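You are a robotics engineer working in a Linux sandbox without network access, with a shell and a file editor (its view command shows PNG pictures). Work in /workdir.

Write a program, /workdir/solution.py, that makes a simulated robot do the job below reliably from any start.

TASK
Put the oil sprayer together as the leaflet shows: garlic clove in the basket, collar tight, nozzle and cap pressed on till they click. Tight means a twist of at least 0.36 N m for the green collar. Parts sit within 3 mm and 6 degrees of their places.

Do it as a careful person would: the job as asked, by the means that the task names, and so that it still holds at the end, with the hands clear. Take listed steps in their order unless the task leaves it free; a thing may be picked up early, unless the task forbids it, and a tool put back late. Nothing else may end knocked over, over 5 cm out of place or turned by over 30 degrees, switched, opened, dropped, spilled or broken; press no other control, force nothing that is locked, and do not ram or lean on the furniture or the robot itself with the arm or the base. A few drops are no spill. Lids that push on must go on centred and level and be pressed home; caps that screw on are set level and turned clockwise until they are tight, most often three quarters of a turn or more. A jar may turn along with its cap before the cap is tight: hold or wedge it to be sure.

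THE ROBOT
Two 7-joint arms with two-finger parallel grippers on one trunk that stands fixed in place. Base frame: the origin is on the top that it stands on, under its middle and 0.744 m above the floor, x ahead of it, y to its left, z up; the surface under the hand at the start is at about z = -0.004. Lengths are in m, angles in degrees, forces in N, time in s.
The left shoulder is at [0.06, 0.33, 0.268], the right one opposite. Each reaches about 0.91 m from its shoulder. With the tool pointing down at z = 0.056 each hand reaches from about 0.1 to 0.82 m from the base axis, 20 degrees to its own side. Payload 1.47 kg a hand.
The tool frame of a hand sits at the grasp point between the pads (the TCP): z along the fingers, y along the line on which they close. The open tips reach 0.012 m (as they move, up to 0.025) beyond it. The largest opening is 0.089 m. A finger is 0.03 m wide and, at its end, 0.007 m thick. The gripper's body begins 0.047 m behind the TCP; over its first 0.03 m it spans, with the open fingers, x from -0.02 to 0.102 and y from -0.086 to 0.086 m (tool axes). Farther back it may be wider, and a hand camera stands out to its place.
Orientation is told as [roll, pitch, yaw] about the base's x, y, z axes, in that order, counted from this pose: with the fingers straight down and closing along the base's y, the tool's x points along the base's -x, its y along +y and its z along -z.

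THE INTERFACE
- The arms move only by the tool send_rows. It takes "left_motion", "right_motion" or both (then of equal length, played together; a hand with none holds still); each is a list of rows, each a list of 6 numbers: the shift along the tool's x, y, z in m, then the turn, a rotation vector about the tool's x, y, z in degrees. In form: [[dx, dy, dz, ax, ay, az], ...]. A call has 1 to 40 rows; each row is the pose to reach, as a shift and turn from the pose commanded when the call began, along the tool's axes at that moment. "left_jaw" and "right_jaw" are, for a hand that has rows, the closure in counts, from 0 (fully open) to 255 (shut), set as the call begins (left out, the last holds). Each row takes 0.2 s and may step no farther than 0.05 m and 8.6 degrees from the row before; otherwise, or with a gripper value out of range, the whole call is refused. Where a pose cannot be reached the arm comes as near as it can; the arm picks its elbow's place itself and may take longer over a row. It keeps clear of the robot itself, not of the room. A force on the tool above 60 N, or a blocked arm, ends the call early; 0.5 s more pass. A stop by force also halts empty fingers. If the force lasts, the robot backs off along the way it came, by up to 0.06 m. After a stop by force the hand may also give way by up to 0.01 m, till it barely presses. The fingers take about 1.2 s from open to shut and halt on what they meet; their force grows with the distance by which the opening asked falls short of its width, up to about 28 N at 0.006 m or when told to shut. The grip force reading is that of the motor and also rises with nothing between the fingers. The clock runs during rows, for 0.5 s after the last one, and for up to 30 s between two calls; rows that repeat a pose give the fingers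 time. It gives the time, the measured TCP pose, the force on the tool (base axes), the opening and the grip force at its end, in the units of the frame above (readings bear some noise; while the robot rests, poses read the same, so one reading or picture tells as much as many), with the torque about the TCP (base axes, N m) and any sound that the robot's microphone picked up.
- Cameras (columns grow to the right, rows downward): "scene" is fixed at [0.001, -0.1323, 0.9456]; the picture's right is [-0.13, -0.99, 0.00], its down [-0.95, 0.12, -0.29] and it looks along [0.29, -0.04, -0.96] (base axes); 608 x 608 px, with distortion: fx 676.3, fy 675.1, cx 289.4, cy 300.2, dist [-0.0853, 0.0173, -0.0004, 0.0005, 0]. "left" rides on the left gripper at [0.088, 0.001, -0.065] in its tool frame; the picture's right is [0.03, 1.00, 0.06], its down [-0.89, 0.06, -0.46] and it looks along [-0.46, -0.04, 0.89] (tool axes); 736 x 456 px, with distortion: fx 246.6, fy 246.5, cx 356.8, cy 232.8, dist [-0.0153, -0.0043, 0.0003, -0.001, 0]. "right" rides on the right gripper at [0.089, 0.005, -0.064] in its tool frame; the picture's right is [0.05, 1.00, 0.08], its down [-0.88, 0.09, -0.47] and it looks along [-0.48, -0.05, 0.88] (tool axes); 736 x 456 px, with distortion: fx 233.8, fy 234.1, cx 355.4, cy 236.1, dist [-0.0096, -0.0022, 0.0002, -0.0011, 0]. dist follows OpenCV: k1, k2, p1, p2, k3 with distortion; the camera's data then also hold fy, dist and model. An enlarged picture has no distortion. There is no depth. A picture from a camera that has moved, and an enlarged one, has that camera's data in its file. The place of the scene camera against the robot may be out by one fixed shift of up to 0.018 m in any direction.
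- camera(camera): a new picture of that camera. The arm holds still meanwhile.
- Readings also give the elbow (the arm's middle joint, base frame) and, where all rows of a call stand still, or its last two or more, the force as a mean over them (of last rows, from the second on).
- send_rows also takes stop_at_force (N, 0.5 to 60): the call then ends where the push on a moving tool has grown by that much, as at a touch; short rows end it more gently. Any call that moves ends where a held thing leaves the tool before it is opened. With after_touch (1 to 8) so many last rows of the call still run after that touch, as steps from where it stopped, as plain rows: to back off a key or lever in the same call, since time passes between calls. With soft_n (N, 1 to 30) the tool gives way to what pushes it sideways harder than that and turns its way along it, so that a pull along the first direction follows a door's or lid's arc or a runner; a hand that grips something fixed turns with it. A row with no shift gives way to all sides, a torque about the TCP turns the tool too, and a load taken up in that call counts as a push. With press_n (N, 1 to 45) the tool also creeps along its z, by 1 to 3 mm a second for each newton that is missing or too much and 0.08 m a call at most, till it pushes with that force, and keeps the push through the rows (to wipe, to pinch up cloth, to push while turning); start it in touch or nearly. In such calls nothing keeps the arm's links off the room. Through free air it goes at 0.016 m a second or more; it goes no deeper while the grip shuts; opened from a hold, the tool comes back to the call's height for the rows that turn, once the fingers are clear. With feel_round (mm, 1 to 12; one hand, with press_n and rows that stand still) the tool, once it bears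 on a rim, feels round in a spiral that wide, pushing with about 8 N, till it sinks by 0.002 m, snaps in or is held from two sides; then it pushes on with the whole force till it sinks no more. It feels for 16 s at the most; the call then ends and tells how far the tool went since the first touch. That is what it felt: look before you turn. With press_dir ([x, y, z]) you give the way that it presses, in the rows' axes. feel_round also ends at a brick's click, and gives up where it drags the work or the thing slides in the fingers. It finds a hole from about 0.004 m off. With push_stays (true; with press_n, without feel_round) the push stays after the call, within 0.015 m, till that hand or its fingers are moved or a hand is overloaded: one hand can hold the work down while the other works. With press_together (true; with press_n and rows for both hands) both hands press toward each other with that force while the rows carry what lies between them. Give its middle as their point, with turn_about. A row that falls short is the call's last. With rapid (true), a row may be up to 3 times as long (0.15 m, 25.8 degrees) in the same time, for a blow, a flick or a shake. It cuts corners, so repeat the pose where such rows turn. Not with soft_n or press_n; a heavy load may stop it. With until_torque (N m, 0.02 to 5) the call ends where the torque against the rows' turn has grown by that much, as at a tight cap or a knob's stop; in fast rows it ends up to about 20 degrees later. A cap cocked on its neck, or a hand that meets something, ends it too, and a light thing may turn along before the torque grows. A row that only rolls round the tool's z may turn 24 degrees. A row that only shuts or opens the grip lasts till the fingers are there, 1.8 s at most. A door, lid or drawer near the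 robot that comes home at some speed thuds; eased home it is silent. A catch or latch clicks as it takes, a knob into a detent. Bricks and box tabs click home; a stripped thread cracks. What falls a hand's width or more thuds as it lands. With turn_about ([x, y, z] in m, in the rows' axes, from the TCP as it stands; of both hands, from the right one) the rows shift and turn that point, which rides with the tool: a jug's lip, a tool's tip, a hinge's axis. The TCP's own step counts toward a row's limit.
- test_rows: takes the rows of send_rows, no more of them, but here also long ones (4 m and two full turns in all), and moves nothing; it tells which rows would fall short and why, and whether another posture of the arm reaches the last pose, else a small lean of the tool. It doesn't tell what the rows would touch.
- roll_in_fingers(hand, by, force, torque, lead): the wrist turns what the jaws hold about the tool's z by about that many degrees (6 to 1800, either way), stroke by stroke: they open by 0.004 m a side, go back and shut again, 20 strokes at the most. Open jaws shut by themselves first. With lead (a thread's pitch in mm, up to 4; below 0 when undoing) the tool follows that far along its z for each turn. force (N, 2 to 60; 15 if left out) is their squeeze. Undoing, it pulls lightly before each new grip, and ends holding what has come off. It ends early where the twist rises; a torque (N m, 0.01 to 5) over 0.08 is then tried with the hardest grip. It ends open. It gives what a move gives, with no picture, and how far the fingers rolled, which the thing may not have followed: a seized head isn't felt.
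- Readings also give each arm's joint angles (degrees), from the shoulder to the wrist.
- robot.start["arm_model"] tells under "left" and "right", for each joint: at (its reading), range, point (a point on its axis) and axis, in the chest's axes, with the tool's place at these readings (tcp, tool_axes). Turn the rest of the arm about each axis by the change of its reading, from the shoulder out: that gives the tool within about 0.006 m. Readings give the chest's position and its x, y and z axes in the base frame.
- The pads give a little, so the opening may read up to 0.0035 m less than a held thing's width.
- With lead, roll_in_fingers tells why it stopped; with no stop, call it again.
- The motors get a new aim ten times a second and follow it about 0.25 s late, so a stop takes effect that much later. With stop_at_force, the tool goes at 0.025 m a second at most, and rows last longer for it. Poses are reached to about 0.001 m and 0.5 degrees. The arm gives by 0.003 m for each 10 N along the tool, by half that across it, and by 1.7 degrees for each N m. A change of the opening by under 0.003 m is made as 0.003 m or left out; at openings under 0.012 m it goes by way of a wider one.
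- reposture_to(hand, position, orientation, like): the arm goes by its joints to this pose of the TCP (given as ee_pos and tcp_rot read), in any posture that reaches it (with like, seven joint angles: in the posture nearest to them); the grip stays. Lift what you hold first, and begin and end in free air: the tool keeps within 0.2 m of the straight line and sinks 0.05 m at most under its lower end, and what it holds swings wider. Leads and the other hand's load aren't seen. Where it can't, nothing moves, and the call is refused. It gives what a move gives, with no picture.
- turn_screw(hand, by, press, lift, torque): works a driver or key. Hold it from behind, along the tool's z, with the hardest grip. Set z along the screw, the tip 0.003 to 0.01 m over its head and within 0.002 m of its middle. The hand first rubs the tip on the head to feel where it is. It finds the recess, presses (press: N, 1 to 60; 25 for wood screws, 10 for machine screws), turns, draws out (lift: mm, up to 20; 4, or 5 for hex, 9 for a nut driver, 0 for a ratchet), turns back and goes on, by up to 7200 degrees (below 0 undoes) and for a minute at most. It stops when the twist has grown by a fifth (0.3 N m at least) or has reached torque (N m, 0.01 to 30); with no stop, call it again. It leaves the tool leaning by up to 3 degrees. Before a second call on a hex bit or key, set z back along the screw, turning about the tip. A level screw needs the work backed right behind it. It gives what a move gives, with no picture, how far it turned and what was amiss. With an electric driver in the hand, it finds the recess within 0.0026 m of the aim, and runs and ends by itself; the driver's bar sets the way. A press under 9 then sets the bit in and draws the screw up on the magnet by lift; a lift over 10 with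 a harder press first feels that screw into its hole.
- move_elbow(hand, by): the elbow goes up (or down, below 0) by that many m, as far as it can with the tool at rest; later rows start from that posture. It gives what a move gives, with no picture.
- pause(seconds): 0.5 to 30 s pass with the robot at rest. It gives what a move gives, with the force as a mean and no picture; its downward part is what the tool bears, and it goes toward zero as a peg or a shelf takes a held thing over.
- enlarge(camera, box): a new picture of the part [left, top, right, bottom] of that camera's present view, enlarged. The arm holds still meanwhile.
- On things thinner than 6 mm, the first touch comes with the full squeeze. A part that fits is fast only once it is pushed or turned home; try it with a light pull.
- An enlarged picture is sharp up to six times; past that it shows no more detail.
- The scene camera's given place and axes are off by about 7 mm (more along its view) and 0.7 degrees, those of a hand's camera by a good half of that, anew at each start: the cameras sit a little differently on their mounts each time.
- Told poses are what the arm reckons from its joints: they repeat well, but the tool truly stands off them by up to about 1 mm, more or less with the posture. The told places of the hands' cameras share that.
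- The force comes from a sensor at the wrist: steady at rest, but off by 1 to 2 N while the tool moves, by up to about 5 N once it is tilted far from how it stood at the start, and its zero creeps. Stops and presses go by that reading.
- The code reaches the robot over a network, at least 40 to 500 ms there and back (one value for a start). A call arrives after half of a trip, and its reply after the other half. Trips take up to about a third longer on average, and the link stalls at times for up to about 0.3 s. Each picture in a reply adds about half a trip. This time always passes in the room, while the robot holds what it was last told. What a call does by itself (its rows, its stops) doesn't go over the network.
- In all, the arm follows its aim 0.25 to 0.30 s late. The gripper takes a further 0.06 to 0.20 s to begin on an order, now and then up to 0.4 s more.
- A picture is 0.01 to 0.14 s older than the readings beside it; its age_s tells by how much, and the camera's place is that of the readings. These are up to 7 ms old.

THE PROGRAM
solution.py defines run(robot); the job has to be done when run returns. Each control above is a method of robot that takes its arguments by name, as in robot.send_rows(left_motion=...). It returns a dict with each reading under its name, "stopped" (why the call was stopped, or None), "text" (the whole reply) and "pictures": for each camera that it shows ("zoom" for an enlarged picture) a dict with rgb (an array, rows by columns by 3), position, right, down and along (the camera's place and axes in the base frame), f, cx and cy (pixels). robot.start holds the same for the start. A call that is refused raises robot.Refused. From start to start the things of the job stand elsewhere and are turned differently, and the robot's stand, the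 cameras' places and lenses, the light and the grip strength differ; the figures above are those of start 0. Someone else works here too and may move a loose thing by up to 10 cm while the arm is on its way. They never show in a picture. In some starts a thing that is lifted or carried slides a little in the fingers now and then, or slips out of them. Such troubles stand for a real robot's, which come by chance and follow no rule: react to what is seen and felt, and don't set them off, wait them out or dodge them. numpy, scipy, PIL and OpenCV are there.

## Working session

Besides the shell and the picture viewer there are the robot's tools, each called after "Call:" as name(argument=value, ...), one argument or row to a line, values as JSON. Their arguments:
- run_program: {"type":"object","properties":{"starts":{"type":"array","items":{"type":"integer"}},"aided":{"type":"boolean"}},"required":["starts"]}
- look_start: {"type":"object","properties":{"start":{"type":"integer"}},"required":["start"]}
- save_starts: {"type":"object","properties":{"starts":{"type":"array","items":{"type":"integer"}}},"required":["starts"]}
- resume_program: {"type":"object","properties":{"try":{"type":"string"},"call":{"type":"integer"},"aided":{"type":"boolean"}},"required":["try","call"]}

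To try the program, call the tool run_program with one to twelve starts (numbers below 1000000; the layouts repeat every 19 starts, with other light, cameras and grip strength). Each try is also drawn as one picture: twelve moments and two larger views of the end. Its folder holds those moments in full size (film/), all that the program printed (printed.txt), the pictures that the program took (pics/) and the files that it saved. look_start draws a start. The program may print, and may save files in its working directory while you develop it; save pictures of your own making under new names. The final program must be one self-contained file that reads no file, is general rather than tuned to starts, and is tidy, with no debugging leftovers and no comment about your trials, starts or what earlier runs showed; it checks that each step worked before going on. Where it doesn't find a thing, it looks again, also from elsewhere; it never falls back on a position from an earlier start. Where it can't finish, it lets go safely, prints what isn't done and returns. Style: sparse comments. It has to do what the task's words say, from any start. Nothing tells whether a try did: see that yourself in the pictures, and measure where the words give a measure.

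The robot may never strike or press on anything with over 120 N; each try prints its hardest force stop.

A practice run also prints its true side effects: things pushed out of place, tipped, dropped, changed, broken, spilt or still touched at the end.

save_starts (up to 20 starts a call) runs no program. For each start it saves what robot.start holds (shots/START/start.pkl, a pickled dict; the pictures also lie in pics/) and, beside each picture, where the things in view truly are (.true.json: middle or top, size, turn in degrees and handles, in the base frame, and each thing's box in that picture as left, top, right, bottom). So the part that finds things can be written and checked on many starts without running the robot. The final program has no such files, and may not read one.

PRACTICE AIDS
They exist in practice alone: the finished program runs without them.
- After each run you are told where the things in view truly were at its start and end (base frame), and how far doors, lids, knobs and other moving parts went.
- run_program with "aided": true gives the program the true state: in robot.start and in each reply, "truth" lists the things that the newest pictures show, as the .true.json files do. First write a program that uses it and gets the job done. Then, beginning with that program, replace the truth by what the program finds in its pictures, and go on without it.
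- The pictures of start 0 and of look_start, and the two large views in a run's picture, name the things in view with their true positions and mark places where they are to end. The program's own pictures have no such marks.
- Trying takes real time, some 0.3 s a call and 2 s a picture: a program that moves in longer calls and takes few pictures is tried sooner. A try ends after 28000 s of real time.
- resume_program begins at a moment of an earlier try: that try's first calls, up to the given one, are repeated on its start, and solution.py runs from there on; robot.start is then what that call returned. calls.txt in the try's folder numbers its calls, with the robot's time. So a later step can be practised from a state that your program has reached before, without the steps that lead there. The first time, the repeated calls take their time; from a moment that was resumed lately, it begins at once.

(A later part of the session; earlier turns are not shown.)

View /workdir/m0.png

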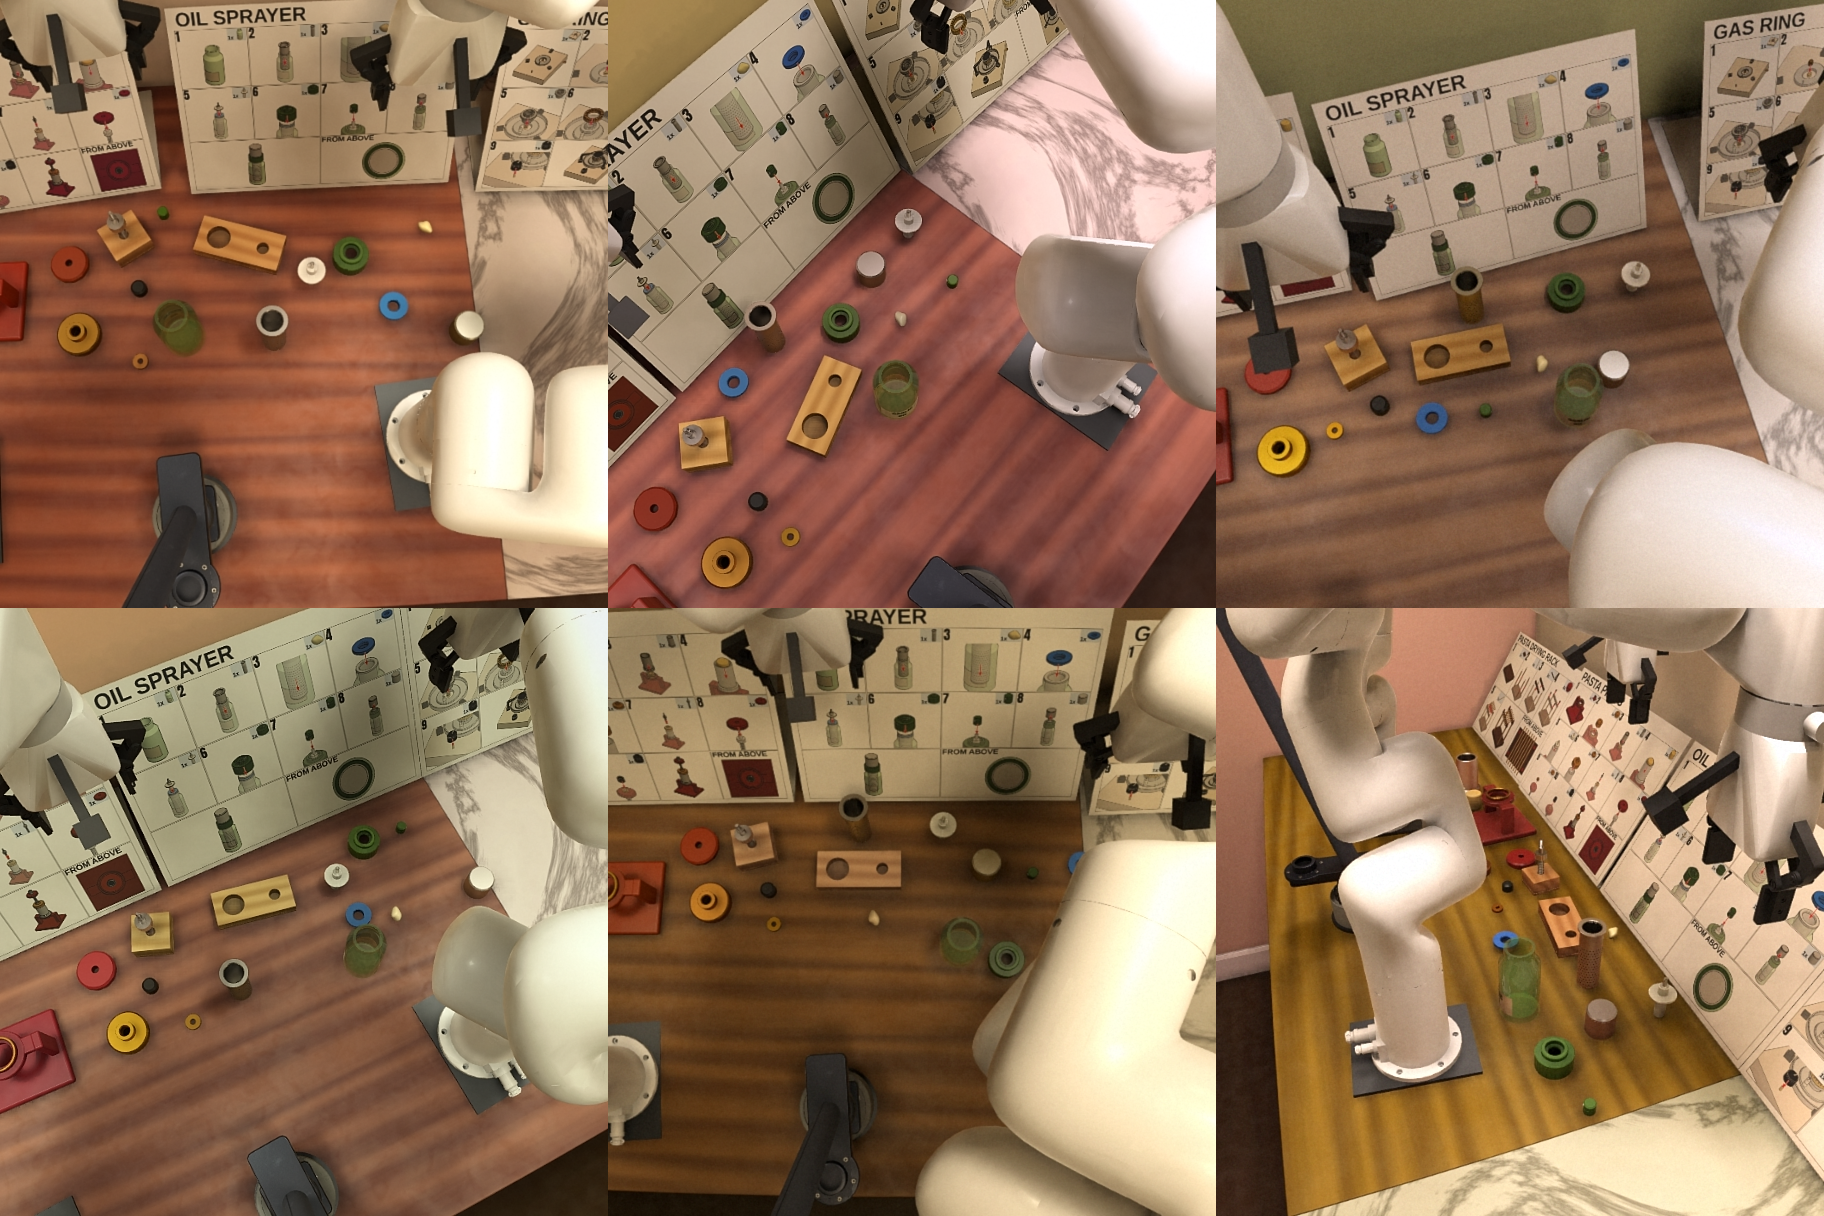

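View /workdir/m6.png

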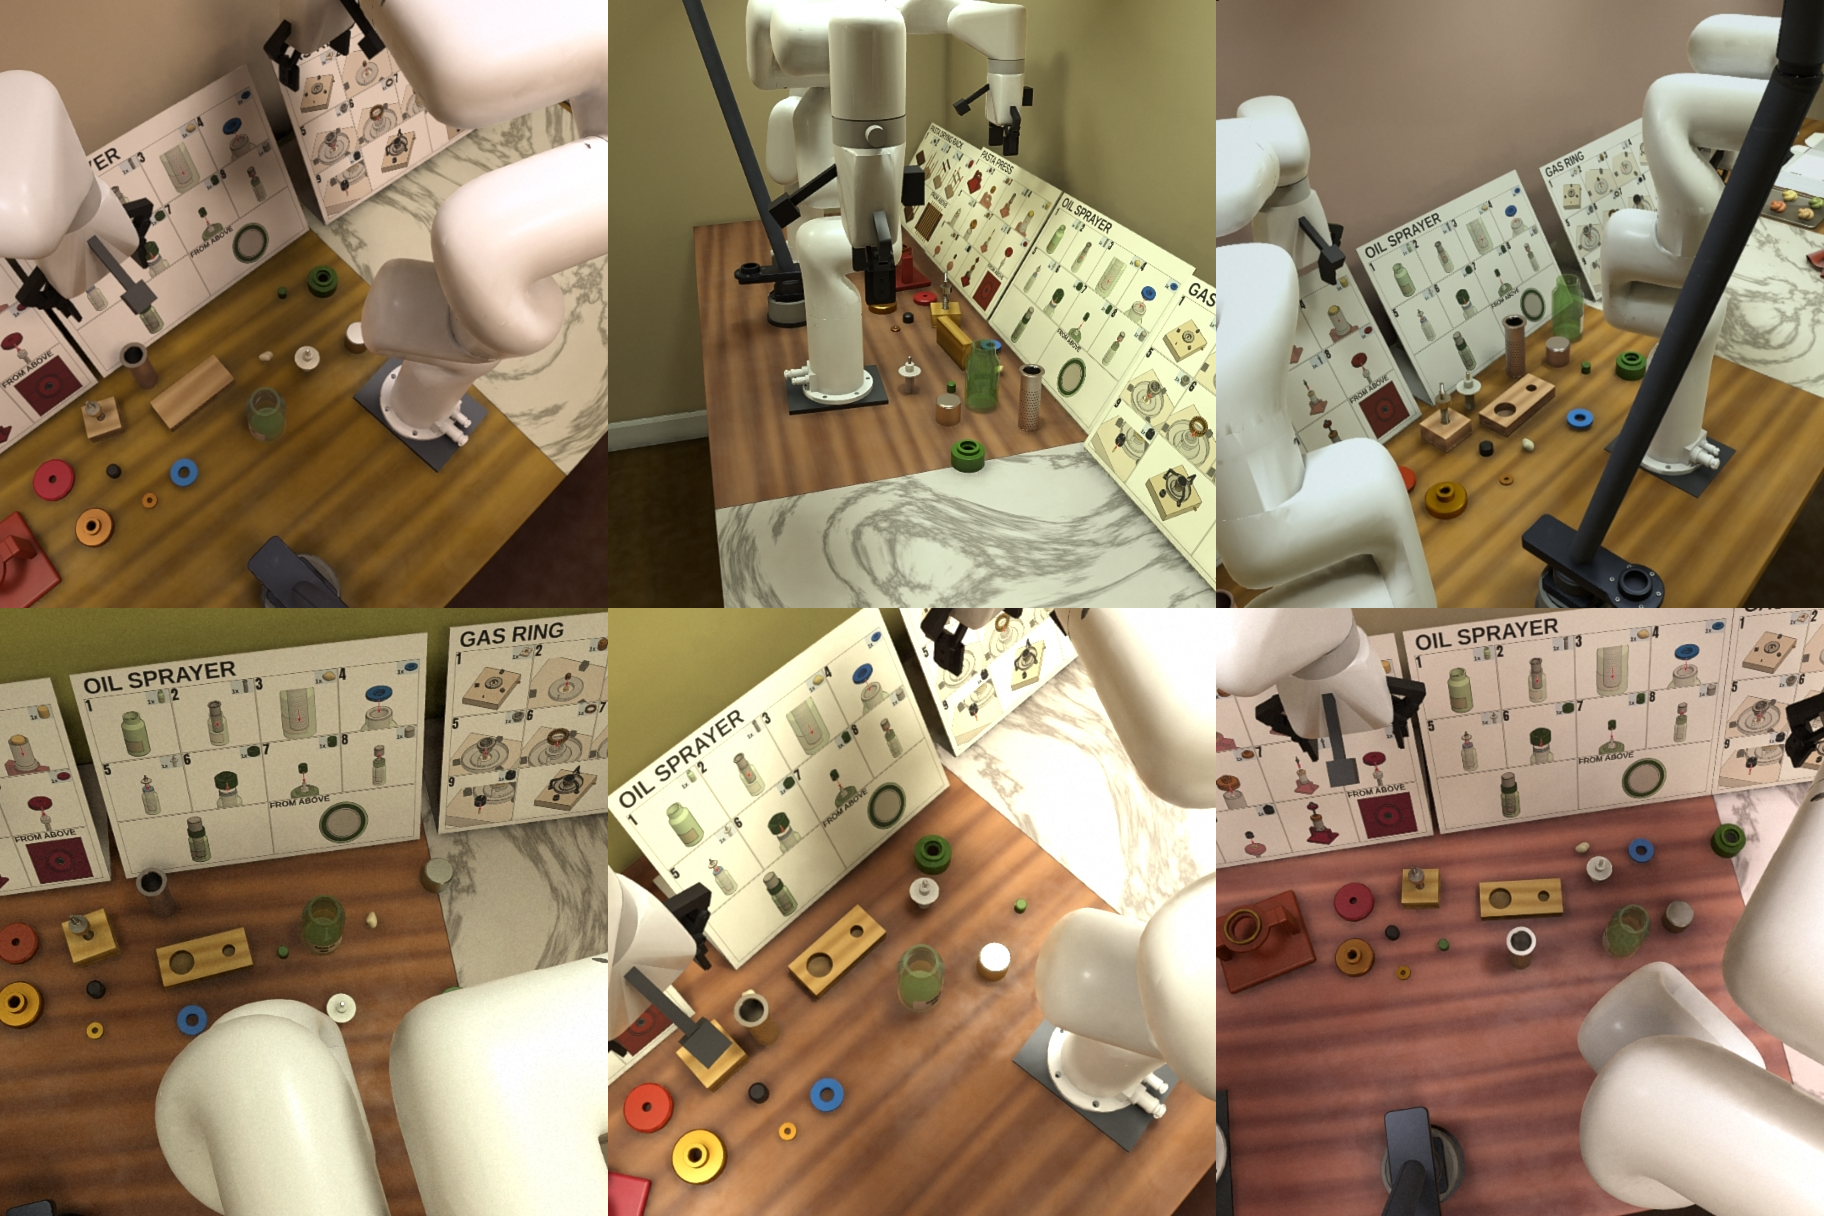

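View /workdir/m12.png

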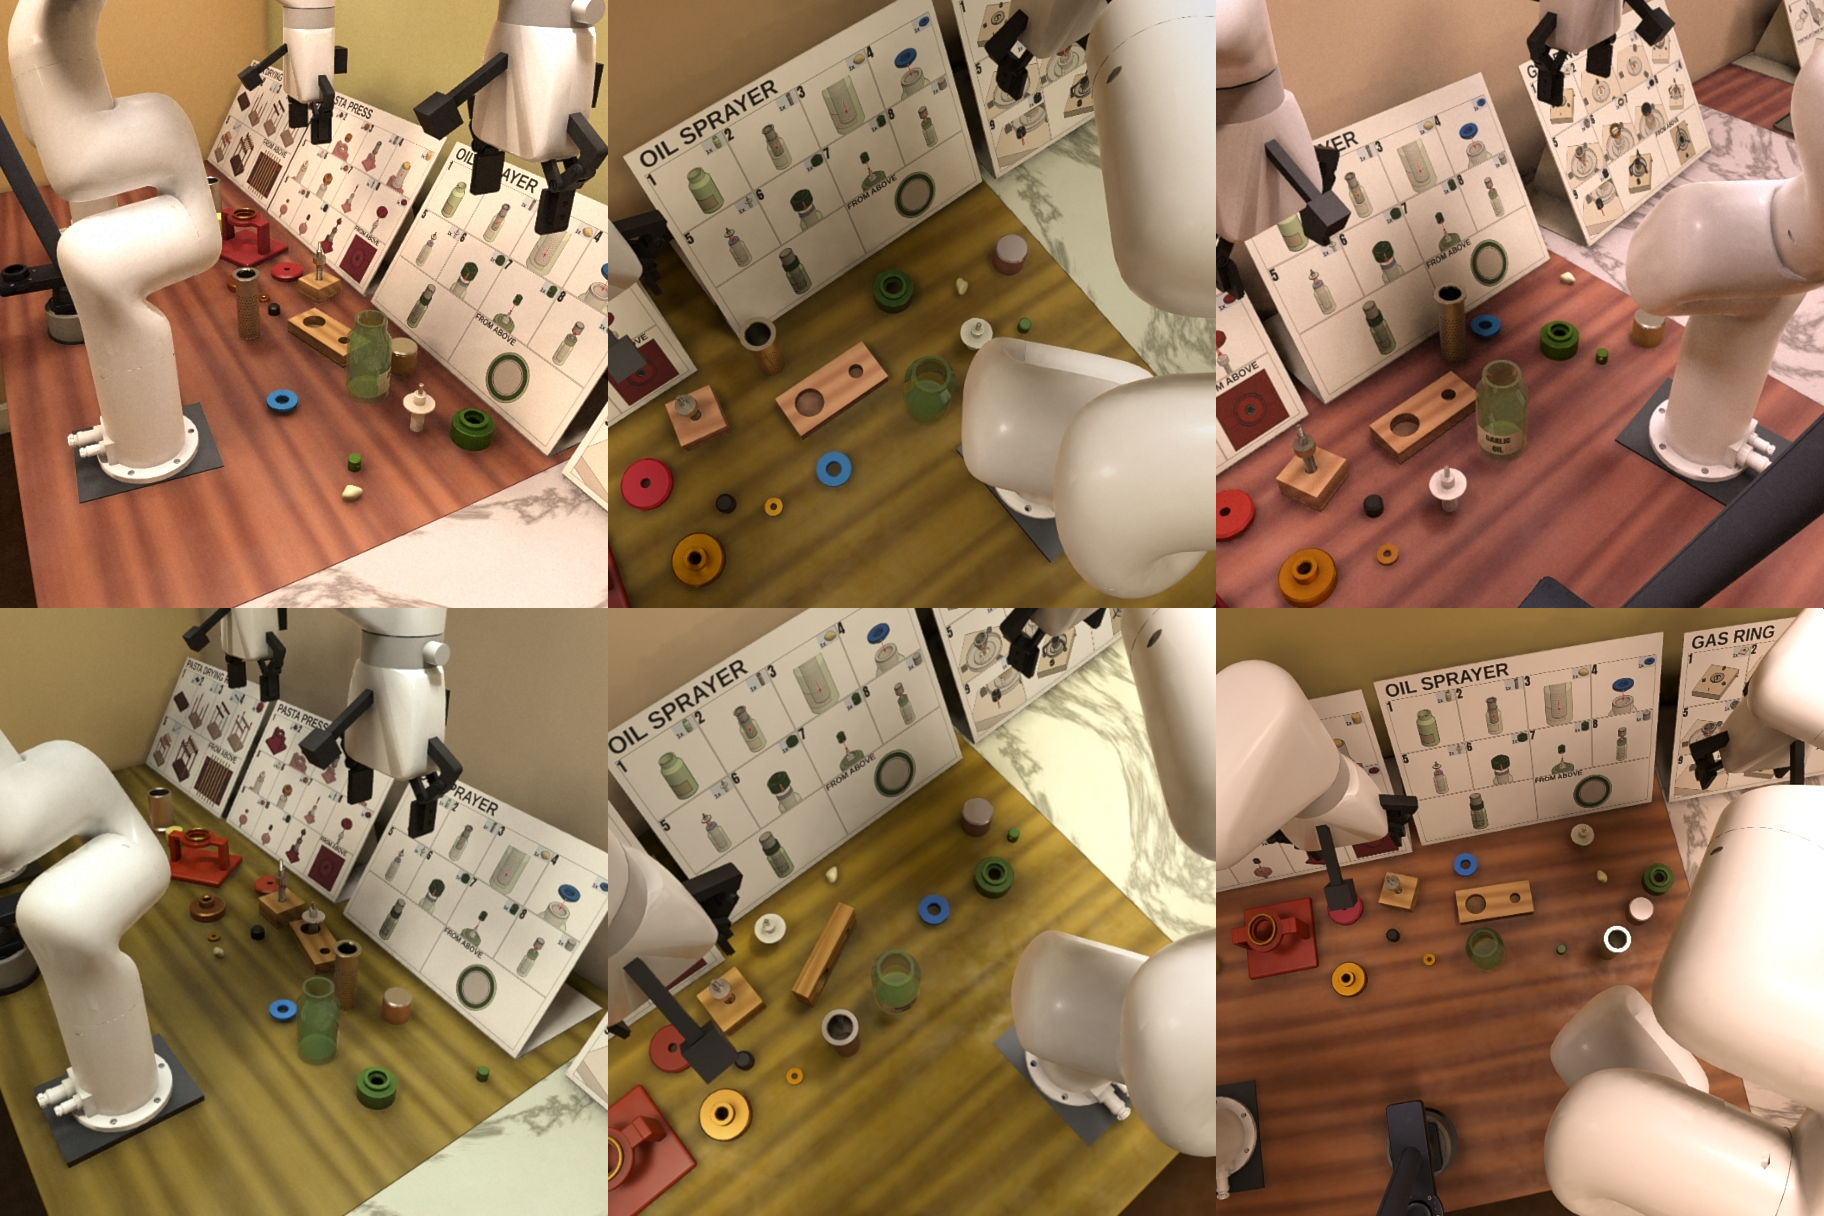

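```bash
cd /workdir; rm m*.png; cat > solution.py <<'EOF'
import numpy as np, os, sys, time
def run(robot):
    print(os.getcwd(), os.listdir('.'), [a for a in dir(robot) if not a.startswith('_')])
    tr = robot.start['truth']
    print(type(tr), str(tr)[:600])
    p = robot.start['pictures']['scene']
    things = tr if isinstance(tr, list) else tr['things']
    seen=set()
    for t in things:
        if t['name'] in seen: continue
        seen.add(t['name'])
        if t['name'] in ('garlic oil bottle','infuser basket','peeled garlic clove','blue seal','white pump','green collar','green nozzle','steel cap'):
            d = np.array(t['centre'])-p['position']
            z = d@p['along']; x=d@p['right']/z; y=d@p['down']/z
            r2=x*x+y*y; k=1+p['dist'][0]*r2+p['dist'][1]*r2*r2
            u=p['cx']+p['f']*x*k; v=p['cy']+p['f']*y*k
            h=max(max(t['size'])*0.65*p['f']/z,25)
            t0=time.time()
            r=robot.enlarge(camera='scene', box=[int(u-h),int(v-h),int(u+h),int(v+h)])
            q=r['pictures']['zoom']
            print(t['name'], time.time()-t0, {a:(b if a!='rgb' else b.shape) for a,b in q.items()}, r['text'][:300])
    r=robot.send_rows(right_motion=[[0,0,-0.01,0,0,0]])
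    print(r['text'], list(r.keys()), list(r['pictures'].keys()))
    r=robot.pause(seconds=0.5)
    print(r['text'], list(r.keys()))
    r=robot.test_rows(right_motion=[[0,0,0.1,0,0,0],[0,0,0.1,0,0,170],[-1,0,0.1,0,0,0]])
    print(r)
EOF
```

```text
(no output)
```

Call:
run_program(
  starts=[12],
  aided=true,
)

```text
start 12: the program ran to its end; ended at 7 s after 11 calls; force stops 0; side effects: none; picture: runs/002_start12/film.png
truly, at the start (base frame, m): garlic oil bottle middle [0.365, -0.325, 0.06], turned 61.0 degrees; infuser basket middle [0.253, -0.125, 0.054], turned -166.0 degrees; peeled garlic clove middle [0.265, -0.494, 0.006], turned -15.0 degrees; blue seal middle [0.245, -0.31, 0.004], turned -122.0 degrees; white pump middle [0.392, -0.418, 0.036], turned -84.0 degrees; green collar middle [0.45, -0.458, 0.015], turned -97.0 degrees; green nozzle middle [0.288, -0.452, 0.007], turned 94.0 degrees; steel cap middle [0.437, -0.291, 0.019], turned 123.0 degrees; threaded spindle middle [0.407, -0.04, 0.051], turned 111.0 degrees; spindle holder middle [0.407, -0.04, 0.013], turned -69.0 degrees; red hand grip middle [0.376, 0.044, 0.005], turned -99.0 degrees; black thumb nut middle [0.311, -0.076, 0.007], turned 100.0 degrees; bronze washer middle [0.308, -0.026, 0.001], turned -139.0 degrees; bronze press head middle [0.286, 0.034, 0.012], turned 85.0 degrees; pasta press leaflet middle [0.549, 0.139, 0.132], turned -85.0 degrees; pump holder middle [0.362, -0.19, 0.01], turned -71.0 degrees
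truly, at the end (base frame, m): garlic oil bottle middle [0.365, -0.325, 0.06], turned 61.0 degrees; infuser basket middle [0.253, -0.125, 0.054], turned -166.0 degrees; peeled garlic clove middle [0.265, -0.494, 0.006], turned -15.0 degrees; blue seal middle [0.245, -0.31, 0.004], turned -122.0 degrees; white pump middle [0.392, -0.418, 0.036], turned -84.0 degrees; green collar middle [0.45, -0.458, 0.015], turned -97.0 degrees; green nozzle middle [0.288, -0.452, 0.007], turned 94.0 degrees; steel cap middle [0.437, -0.291, 0.019], turned 123.0 degrees; threaded spindle middle [0.407, -0.04, 0.051], turned 111.0 degrees; spindle holder middle [0.407, -0.04, 0.013], turned -69.0 degrees; red hand grip middle [0.376, 0.044, 0.005], turned -99.0 degrees; black thumb nut middle [0.311, -0.076, 0.007], turned 100.0 degrees; bronze washer middle [0.308, -0.026, 0.001], turned -139.0 degrees; bronze press head middle [0.286, 0.034, 0.012], turned 85.0 degrees; pasta press leaflet middle [0.549, 0.139, 0.132], turned -85.0 degrees; pump holder middle [0.362, -0.19, 0.01], turned -71.0 degrees
1 is at the shoulder); short by 0.0 m and 79.0 degrees; no clear posture reaches the last pose from here)', 'truth': [{'name': 'garlic oil bottle', 'centre': [0.365, -0.325, 0.06], 'size': [0.06, 0.06, 0.123], 'yaw': 61.0, 'tilt': 0, 'foot_top_z': [-0.001, 0.121]}, {'name': 'infuser basket', 'centre': [0.253, -0.125, 0.054], 'size': [0.043, 0.043, 0.111], 'yaw': -166.0, 'tilt': 0, 'foot_top_z': [-0.001, 0.11]}, {'name': 'peeled garlic clove', 'centre': [0.265, -0.494, 0.006], 'size': [0.025, 0.017, 0.015], 'yaw': -15.0, 'tilt': 0, 'foot_top_z': [-0.001, 0.013]}, {'name': 'blue seal', 'centre': [0.245, -0.31, 0.004], 'size': [0.043, 0.043, 0.011], 'yaw': -122.0, 'tilt': 0, 'foot_top_z':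 [-0.001, 0.01]}, {'name': 'white pump', 'centre': [0.392, -0.418, 0.036], 'size': [0.041, 0.041, 0.074], 'yaw': -84.0, 'tilt': 0, 'foot_top_z': [-0.001, 0.072]}, {'name': 'green collar', 'centre': [0.45, -0.458, 0.015], 'size': [0.054, 0.054, 0.033], 'yaw': -97.0, 'tilt': 0, 'foot_top_z': [-0.001, 0.032]}, {'name': 'green nozzle', 'centre': [0.288, -0.452, 0.007], 'size': [0.017, 0.017, 0.018], 'yaw': 94.0, 'tilt': 0, 'foot_top_z': [-0.001, 0.016]}, {'name': 'steel cap', 'centre': [0.437, -0.291, 0.019], 'size': [0.044, 0.044, 0.041], 'yaw': 123.0, 'tilt': 0, 'foot_top_z': [-0.001, 0.039]}, {'name': 'threaded spindle', 'centre': [0.407, -0.04, 0.051], 'size': [0.023, 0.023, 0.096], 'yaw': 111.0, 'tilt': 0, 'foot_top_z': [0.003, 0.099]}, {'name': 'spindle holder', 'centre': [0.407, -0.04, 0.013], 'size': [0.053, 0.053, 0.028], 'yaw': -69.0, 'tilt': 0, 'foot_top_z': [-0.001, 0.027]}, {'name': 'red hand grip', 'centre': [0.376, 0.044, 0.005], 'size': [0.061, 0.061, 0.014], 'yaw': -99.0, 'tilt': 0, 'foot_top_z': [-0.001, 0.012]}, {'name': 'black thumb nut', 'centre': [0.311, -0.076, 0.007], 'size': [0.021, 0.021, 0.016], 'yaw': 100.0, 'tilt': 0, 'foot_top_z': [-0.001, 0.015]}, {'name': 'bronze washer', 'centre': [0.308, -0.026, 0.001], 'size': [0.022, 0.022, 0.005], 'yaw': -139.0, 'tilt': 0, 'foot_top_z': [-0.001, 0.003]}, {'name': 'bronze press head', 'centre': [0.286, 0.034, 0.012], 'size': [0.056, 0.056, 0.027], 'yaw': 85.0, 'tilt': 0, 'foot_top_z': [-0.001, 0.025]}, {'name': 'pasta press leaflet', 'centre': [0.549, 0.139, 0.132], 'size': [0.424, 0.194, 0.268], 'yaw': -85.0, 'tilt': 0, 'foot_top_z': [-0.001, 0.266]}, {'name': 'pump holder', 'centre': [0.362, -0.19, 0.01], 'size': [0.131, 0.058, 0.023], 'yaw': -71.0, 'tilt': 0, 'foot_top_z': [-0.001, 0.022]}], 'pictures':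 {}}
```

```bash
cd /workdir; ls -R runs | head -60; cut -c1-900 runs/002_start12/printed.txt | head -70; cat runs/002_start12/calls.txt | cut -c1-200
```

```text
runs:
002_start12

runs/002_start12:
calls.txt
film
film.png
pics
printed.txt
solution.py

runs/002_start12/film:
00_0s.png
01_0s.png
02_0s.png
03_6s.png
04_6s.png
05_6s.png
06_6s.png
07_6s.png
08_6s.png
09_7s.png
10_7s.png
11_7s.png

runs/002_start12/pics:
000_left.json
000_left.png
000_right.json
000_right.png
000_scene.json
000_scene.png
001_zoom.json
001_zoom.png
002_zoom.json
002_zoom.png
003_zoom.json
003_zoom.png
004_zoom.json
004_zoom.png
005_zoom.json
005_zoom.png
006_zoom.json
006_zoom.png
007_zoom.json
007_zoom.png
008_zoom.json
008_zoom.png
/workdir/runs/002_start12 ['.link', 'solution.py', 'printed.txt', 'pics'] ['Refused', 'start']
<class 'list'> [{'name': 'garlic oil bottle', 'centre': [0.365, -0.325, 0.06], 'size': [0.06, 0.06, 0.123], 'yaw': 61.0, 'tilt': 0, 'foot_top_z': [-0.001, 0.121]}, {'name': 'infuser basket', 'centre': [0.253, -0.125, 0.054], 'size': [0.043, 0.043, 0.111], 'yaw': -166.0, 'tilt': 0, 'foot_top_z': [-0.001, 0.11]}, {'name': 'peeled garlic clove', 'centre': [0.265, -0.494, 0.006], 'size': [0.025, 0.017, 0.015], 'yaw': -15.0, 'tilt': 0, 'foot_top_z': [-0.001, 0.013]}, {'name': 'blue seal', 'centre': [0.245, -0.31, 0.004], 'size': [0.043, 0.043, 0.011], 'yaw': -122.0, 'tilt': 0, 'foot_top_z': [-0.001, 0.01]}, {'nam
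garlic oil bottle 0.8694489002227783 {'position': array([ 0.0376, -0.9521,  0.5673]), 'right': array([ 0.9293, -0.3694,  0.    ]), 'down': array([-0.1893, -0.4761, -0.8588]), 'along': array([ 0.3172,  0.7981, -0.5123]), 'f': 3268.9, 'cx': 29.4, 'cy': 19.4, 'age_s': 0.054, 'rgb': (608, 608, 3)} 5.11 times; it has an f, cx and cy of its own
infuser basket 0.8807401657104492 {'position': array([ 0.0376, -0.9521,  0.5673]), 'right': array([ 0.9293, -0.3694,  0.    ]), 'down': array([-0.1893, -0.4761, -0.8588]), 'along': array([ 0.3172,  0.7981, -0.5123]), 'f': 4157.4, 'cx': 748.9, 'cy': 279.3, 'age_s': 0.057, 'rgb': (608, 608, 3)} 6.50 times; it has an f, cx and cy of its own
peeled garlic clove 0.8178284168243408 {'position': array([ 0.0376, -0.9521,  0.5673]), 'right': array([ 0.9293, -0.3694,  0.    ]), 'down': array([-0.1893, -0.4761, -0.8588]), 'along': array([ 0.3172,  0.7981, -0.5123]), 'f': 7507.0, 'cx': -127.4, 'cy': -1979.9, 'age_s': 0.08, 'rgb': (608, 608, 3)} 11.74 times; it has an f, cx and cy of its own
blue seal 0.8697628974914551 {'position': array([ 0.0376, -0.9521,  0.5673]), 'right': array([ 0.9293, -0.3694,  0.    ]), 'down': array([-0.1893, -0.4761, -0.8588]), 'along': array([ 0.3172,  0.7981, -0.5123]), 'f': 7674.1, 'cx': 709.9, 'cy': -916.3, 'age_s': 0.063, 'rgb': (608, 608, 3)} 12.00 times; it has an f, cx and cy of its own
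white pump 0.8623733520507812 {'position': array([ 0.0376, -0.9521,  0.5673]), 'right': array([ 0.9293, -0.3694,  0.    ]), 'down': array([-0.1893, -0.4761, -0.8588]), 'along': array([ 0.3172,  0.7981, -0.5123]), 'f': 5018.6, 'cx': -513.8, 'cy': -529.1, 'age_s': 0.066, 'rgb': (608, 608, 3)} 7.85 times; it has an f, cx and cy of its own
green collar 0.8768091201782227 {'position': array([ 0.0376, -0.9521,  0.5673]), 'right': array([ 0.9293, -0.3694,  0.    ]), 'down': array([-0.1893, -0.4761, -0.8588]), 'along': array([ 0.3172,  0.7981, -0.5123]), 'f': 6831.8, 'cx': -1391.3, 'cy': -1056.7, 'age_s': 0.049, 'rgb': (608, 608, 3)} 10.68 times; it has an f, cx and cy of its own
green nozzle 0.817617654800415 {'position': array([ 0.0376, -0.9521,  0.5673]), 'right': array([ 0.9293, -0.3694,  0.    ]), 'down': array([-0.1893, -0.4761, -0.8588]), 'along': array([ 0.3172,  0.7981, -0.5123]), 'f': 7570.4, 'cx': -165.9, 'cy': -1634.1, 'age_s': 0.052, 'rgb': (608, 608, 3)} 11.84 times; it has an f, cx and cy of its own
steel cap 0.8210465908050537 {'position': array([ 0.0376, -0.9521,  0.5673]), 'right': array([ 0.9293, -0.3694,  0.    ]), 'down': array([-0.1893, -0.4761, -0.8588]), 'along': array([ 0.3172,  0.7981, -0.5123]), 'f': 7700.5, 'cx': -738.7, 'cy': -351.6, 'age_s': 0.055, 'rgb': (608, 608, 3)} 12.04 times; it has an f, cx and cy of its own
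clock: 4.7
left_ee_pos: [0.3901, -0.0359, 0.2961]
left_tcp_rot: [0.0, -0.1, 0.0]
left_contact_force: [0.0, 0.0, -0.1]
left_wrist_torque: [0.0, 0.0, 0.0]
left_finger_gap: 0.0887
left_grasp_force: 0.1
left_joint angles: [45.1, 2.6, 3.0, 102.7, -0.2, 74.7, -131.8]
left_elbow: [0.1041, 0.282, 0.558]
right_ee_pos: [0.402, -0.5246, 0.3654]
right_tcp_rot: [0.0, 0.0, -0.1]
right_contact_force: [0.0, 0.1, 0.1]
right_wrist_torque: [-0.02, 0.01, 0.0]
right_finger_gap: 0.0887
right_grasp_force: 0.0
right_joint angles: [-68.9, -19.5, 31.9, 110.6, 10.1, 86.1, 140.9]
right_elbow: [0.0661, -0.268, 0.5591]
right joints allow a turn about the tool's z of: [90.0, -330.0]
chest position: [-0.0001, 0.0, 0.268]
chest axes: [[1.0, 0.0, 0.0], [0.0, 1.0, 0.0], [0.0, 0.0, 1.0]] ['stopped', 'text', 'clock', 'left_ee_pos', 'left_tcp_rot', 'left_contact_force', 'left_wrist_torque', 'left_finger_gap', 'left_grasp_force', 'left_joint angles', 'left_elbow', 'right_ee_pos', 'right_tcp_rot', 'right_contact_force', 'right_wrist_torque', 'right_finger_gap', 'right_grasp_force', 'right_joint angles', 'right_elbow', "right joints allow a turn about the tool's z of", 'chest position', 'chest axes', 'truth', 'pictures'] []
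clock: 6.1
left_ee_pos: [0.3901, -0.0359, 0.2961]
left_tcp_rot: [0.0, -0.1, 0.0]
left_contact_force: [0.1, 0.1, -0.2]
left_mean force: [-0.01, 0.01, -0.17]
left_wrist_torque: [-0.01, 0.01, 0.0]
left_finger_gap: 0.0887
left_grasp_force: 0.0
left_joint angles: [45.1, 2.6, 3.0, 102.7, -0.2, 74.7, -131.8]
left_elbow: [0.1041, 0.282, 0.558]
right_ee_pos: [0.402, -0.5245, 0.3653]
right_tcp_rot: [0.0, 0.1, 0.0]
right_contact_force: [0.0, 0.1, 0.1]
right_mean force: [0.05, 0.09, 0.01]
right_wrist_torque: [-0.02, 0.01, 0.0]
right_finger_gap: 0.0887
right_grasp_force: 0.2
right_joint angles: [-68.9, -19.5, 31.9, 110.6, 10.1, 86.2, 140.9]
right_elbow: [0.0661, -0.268, 0.5591]
chest position: [-0.0001, 0.0, 0.268]
chest axes: [[1.0, 0.0, 0.0], [0.0, 1.0, 0.0], [0.0, 0.0, 1.0]] ['stopped', 'text', 'clock', 'left_ee_pos', 'left_tcp_rot', 'left_contact_force', 'left_mean force', 'left_wrist_torque', 'left_finger_gap', 'left_grasp_force', 'left_joint angles', 'left_elbow', 'right_ee_pos', 'right_tcp_rot', 'right_contact_force', 'right_mean force', 'right_wrist_torque', 'right_finger_gap', 'right_grasp_force', 'right_joint angles', 'right_elbow', 'chest position', 'chest axes', 'truth', 'pictures']
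{'stopped': None, 'text': 'right hand would fall short: row 2, 3 (row 2: joint 7 at its end (1 is at the shoulder); short by 0.0 m and 79.0 degrees; no clear posture reaches the last pose from here)', 'right hand would fall short': 'row 2, 3 (row 2: joint 7 at its end (1 is at the shoulder); short by 0.0 m and 79.0 degrees; no clear posture reaches the last pose from here)', 'truth': [{'name': 'garlic oil bottle', 'centre': [0.365, -0.325, 0.06], 'size': [0.06, 0.06, 0.123], 'yaw': 61.0, 'tilt': 0, 'foot_top_z': [-0.001, 0.121]}, {'name': 'infuser basket', 'centre': [0.253, -0.125, 0.054], 'size': [0.043, 0.043, 0.111], 'yaw': -166.0, 'tilt': 0, 'foot_top_z': [-0.001, 0.11]}, {'name': 'peeled garlic clove', 'centre': [0.265, -0.494, 0.006], 'size': [0.025, 0.017, 0.015], 'yaw': -15.0, 'tilt': 0, 'foot_top_z': [-0.001, 0.013]}, {'name': 'blue seal', 'centre': [0.245, -0.31, 0.004], 'size'
1 0.2 s enlarge
2 0.7 s enlarge
3 1.2 s enlarge
4 1.6 s enlarge
5 2.1 s enlarge
6 2.5 s enlarge
7 3.0 s enlarge
8 3.5 s enlarge
9 4.7 s send_rows
10 6.1 s pause
11 6.4 s test_rows
```

```bash
cd /workdir; mkdir -p dev; cat > dev/mont.py <<'EOF'
import sys
from PIL import Image, ImageDraw
def mont(files,out,cols,w,labels=None):
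    ims=[Image.open(f).convert('RGB') if isinstance(f,str) else Image.fromarray(f) for f in files]
    ims=[i.resize((w,int(i.height*w/i.width)),Image.LANCZOS) for i in ims]
    h=max(i.height for i in ims)
    rows=(len(ims)+cols-1)//cols
    m=Image.new('RGB',(cols*w,rows*h))
    for k,i in enumerate(ims):
        m.paste(i,((k%cols)*w,(k//cols)*h))
        if labels: ImageDraw.Draw(m).text(((k%cols)*w+3,(k//cols)*h+3),str(labels[k]),fill=(255,255,0))
    m.save(out)
if __name__=='__main__':
    mont(sys.argv[4:],sys.argv[1],int(sys.argv[2]),int(sys.argv[3]),[f.split('/')[-1] for f in sys.argv[4:]])
EOF
python3 dev/mont.py /tmp/m.png 4 450 runs/002_start12/pics/00[1-8]_zoom.png
```

```text
(no output)
```

View /tmp/m.png

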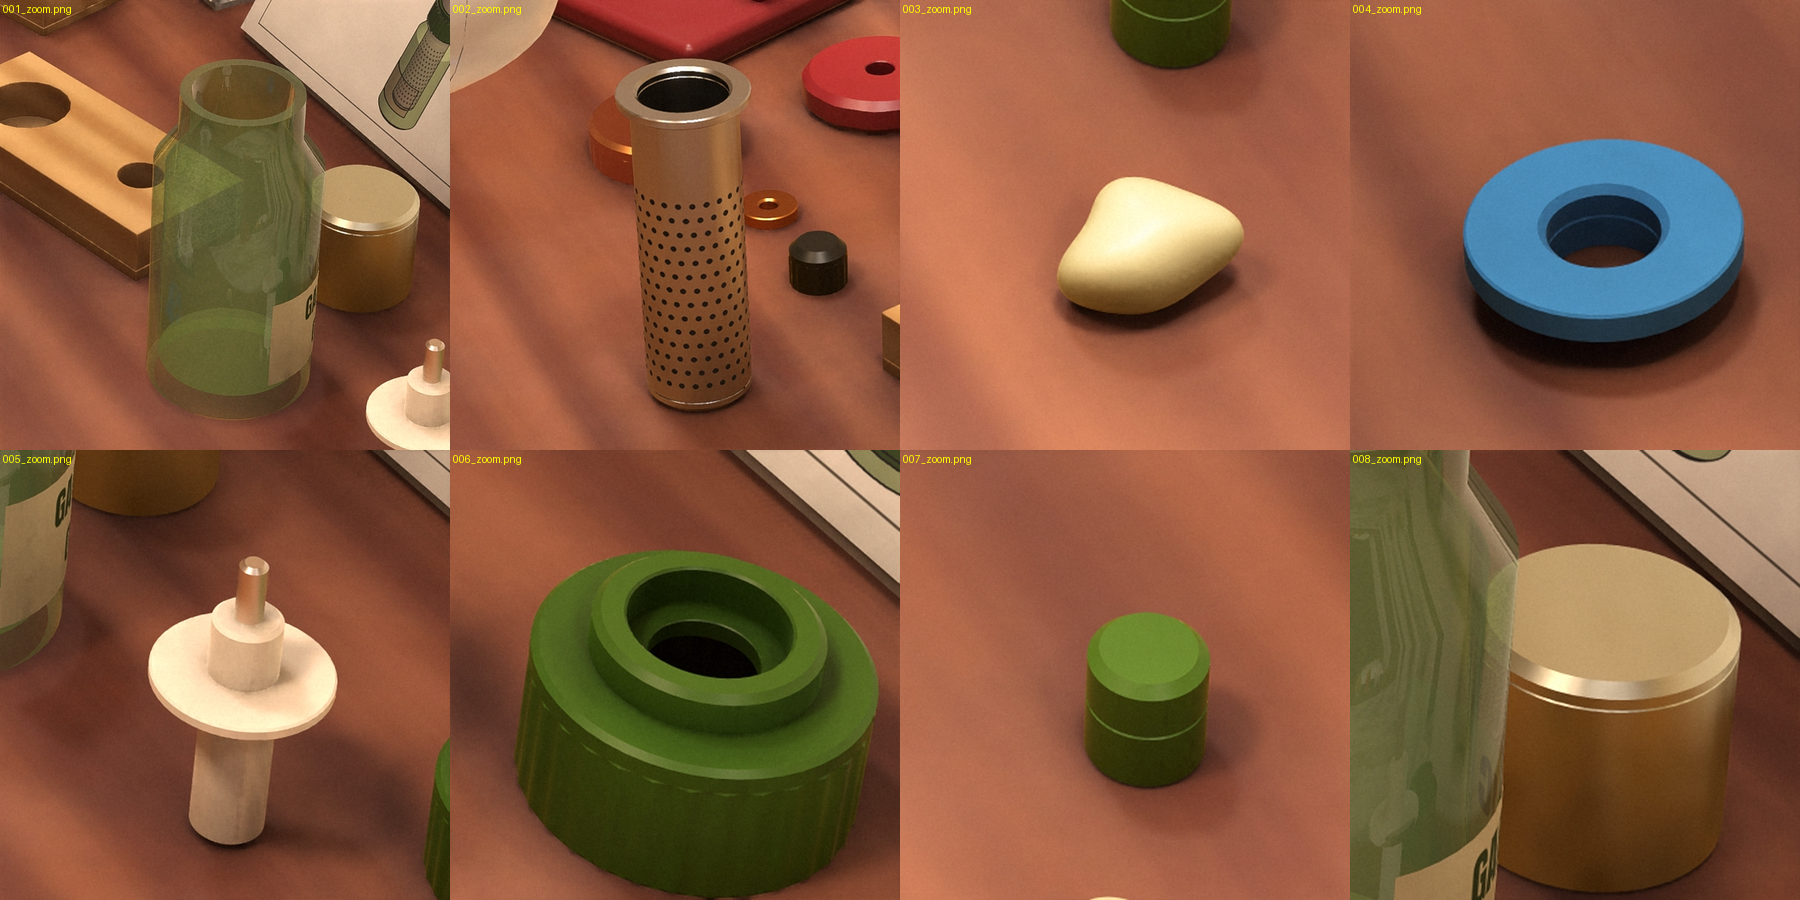

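```bash
cd /workdir; cat > solution.py <<'EOF'
import numpy as np, os, sys, time
def run(robot):
    for b in ([70,50,270,180],[245,30,435,165],[90,140,290,275],[255,115,435,250]):
        robot.enlarge(camera='scene', box=b)
    for b in ([0,0,736,456],[300,200,400,300],[200,100,500,200],[-100,-100,200,200]):
        try:
            t0=time.time()
            r=robot.enlarge(camera='right', box=b)
            q=r['pictures']['zoom']
            print(time.time()-t0, {a:(b if a!='rgb' else b.shape) for a,b in q.items()}, r['text'][:300], list(r.keys()))
        except robot.Refused as e: print('refused',e)
    t0=time.time()
    r=robot.camera(camera='right'); print(time.time()-t0, r['text'], list(r.keys()))
EOF
```

```text
(no output)
```

Call:
run_program(
  starts=[9],
  aided=true,
)

```text
start 9: the program ran to its end; ended at 1 s after 9 calls; force stops 0; side effects: none; picture: runs/003_start9/film.png
truly, at the start (base frame, m): garlic oil bottle middle [0.328, -0.412, 0.051], turned -98.0 degrees; infuser basket middle [0.423, -0.208, 0.045], turned 165.0 degrees; peeled garlic clove middle [0.332, -0.485, 0.0], turned -20.0 degrees; blue seal middle [0.255, -0.213, -0.002], turned -114.0 degrees; white pump middle [0.217, -0.407, 0.028], turned -154.0 degrees; green collar middle [0.185, -0.56, 0.009], turned -107.0 degrees; green nozzle middle [0.317, -0.354, 0.001], turned 35.0 degrees; steel cap middle [0.37, -0.591, 0.012], turned -92.0 degrees; threaded spindle middle [0.398, -0.102, 0.052], turned 97.0 degrees; bronze press head middle [0.332, 0.01, 0.008], turned 78.0 degrees; black thumb nut middle [0.328, -0.094, 0.002], turned 41.0 degrees; spindle holder middle [0.398, -0.102, 0.009], turned -83.0 degrees; bronze washer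 middle [0.274, -0.083, -0.004], turned -117.0 degrees; red hand grip middle [0.42, 0.002, 0.001], turned -70.0 degrees; pasta press stand middle [0.393, 0.15, 0.033], turned -95.0 degrees; pasta press leaflet middle [0.6, 0.062, 0.128], turned -96.0 degrees
truly, at the end (base frame, m): garlic oil bottle middle [0.328, -0.412, 0.051], turned -98.0 degrees; infuser basket middle [0.423, -0.208, 0.045], turned 165.0 degrees; peeled garlic clove middle [0.332, -0.485, 0.0], turned -20.0 degrees; blue seal middle [0.255, -0.213, -0.002], turned -114.0 degrees; white pump middle [0.217, -0.407, 0.028], turned -154.0 degrees; green collar middle [0.185, -0.56, 0.009], turned -107.0 degrees; green nozzle middle [0.317, -0.354, 0.001], turned 35.0 degrees; steel cap middle [0.37, -0.591, 0.012], turned -92.0 degrees; threaded spindle middle [0.398, -0.102, 0.052], turned 97.0 degrees; bronze press head middle [0.332, 0.01, 0.008], turned 78.0 degrees; black thumb nut middle [0.328, -0.094, 0.002], turned 41.0 degrees; spindle holder middle [0.398, -0.102, 0.009], turned -83.0 degrees; bronze washer middle [0.274, -0.083, -0.004], turned -117.0 degrees; red hand grip middle [0.42, 0.002, 0.001], turned -70.0 degrees; pasta press stand middle [0.393, 0.15, 0.033], turned -95.0 degrees; pasta press leaflet middle [0.6, 0.062, 0.128], turned -96.0 degrees
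0.6254687309265137 {'position': array([-0.0199, -0.7243,  0.4103]), 'right': array([-0.0618,  0.9978,  0.0252]), 'down': array([0.8127, 0.0356, 0.5817]), 'along': array([ 0.5795,  0.0564, -0.813 ]), 'f': 187.7, 'cx': 363.1, 'cy': 232.7, 'age_s': 0.048, 'rgb': (454, 736, 3)} 1.06 times; it has an f, cx and cy of its own ['stopped', 'text', '1.06 times; it has an f, cx and cy of its own', 'truth', 'pictures']
0.5825672149658203 {'position': array([-0.0199, -0.7243,  0.4102]), 'right': array([-0.0618,  0.9978,  0.0253]), 'down': array([0.8127, 0.0355, 0.5817]), 'along': array([ 0.5795,  0.0565, -0.813 ]), 'f': 812.1, 'cx': 417.3, 'cy': 154.1, 'age_s': 0.022, 'rgb': (454, 736, 3)} 4.57 times; it has an f, cx and cy of its own ['stopped', 'text', '4.57 times; it has an f, cx and cy of its own', 'truth', 'pictures']
0.5412201881408691 {'position': array([-0.0199, -0.7243,  0.4102]), 'right': array([-0.0618,  0.9978,  0.0253]), 'down': array([0.8127, 0.0355, 0.5817]), 'along': array([ 0.5795,  0.0565, -0.813 ]), 'f': 448.6, 'cx': 393.6, 'cy': 433.7, 'age_s': 0.02, 'rgb': (454, 736, 3)} 2.52 times; it has an f, cx and cy of its own ['stopped', 'text', '2.52 times; it has an f, cx and cy of its own', 'truth', 'pictures']
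refused -100 is not a number from 0 to 736
0.649822473526001 taken ['stopped', 'text', 'taken', 'truth', 'pictures']
```

```bash
cd /workdir; python3 dev/mont.py /tmp/m.png 2 800 runs/003_start9/pics/00[1-4]_zoom.png; cat runs/003_start9/printed.txt
```

```text
0.6254687309265137 {'position': array([-0.0199, -0.7243,  0.4103]), 'right': array([-0.0618,  0.9978,  0.0252]), 'down': array([0.8127, 0.0356, 0.5817]), 'along': array([ 0.5795,  0.0564, -0.813 ]), 'f': 187.7, 'cx': 363.1, 'cy': 232.7, 'age_s': 0.048, 'rgb': (454, 736, 3)} 1.06 times; it has an f, cx and cy of its own ['stopped', 'text', '1.06 times; it has an f, cx and cy of its own', 'truth', 'pictures']
0.5825672149658203 {'position': array([-0.0199, -0.7243,  0.4102]), 'right': array([-0.0618,  0.9978,  0.0253]), 'down': array([0.8127, 0.0355, 0.5817]), 'along': array([ 0.5795,  0.0565, -0.813 ]), 'f': 812.1, 'cx': 417.3, 'cy': 154.1, 'age_s': 0.022, 'rgb': (454, 736, 3)} 4.57 times; it has an f, cx and cy of its own ['stopped', 'text', '4.57 times; it has an f, cx and cy of its own', 'truth', 'pictures']
0.5412201881408691 {'position': array([-0.0199, -0.7243,  0.4102]), 'right': array([-0.0618,  0.9978,  0.0253]), 'down': array([0.8127, 0.0355, 0.5817]), 'along': array([ 0.5795,  0.0565, -0.813 ]), 'f': 448.6, 'cx': 393.6, 'cy': 433.7, 'age_s': 0.02, 'rgb': (454, 736, 3)} 2.52 times; it has an f, cx and cy of its own ['stopped', 'text', '2.52 times; it has an f, cx and cy of its own', 'truth', 'pictures']
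refused -100 is not a number from 0 to 736
0.649822473526001 taken ['stopped', 'text', 'taken', 'truth', 'pictures']
```

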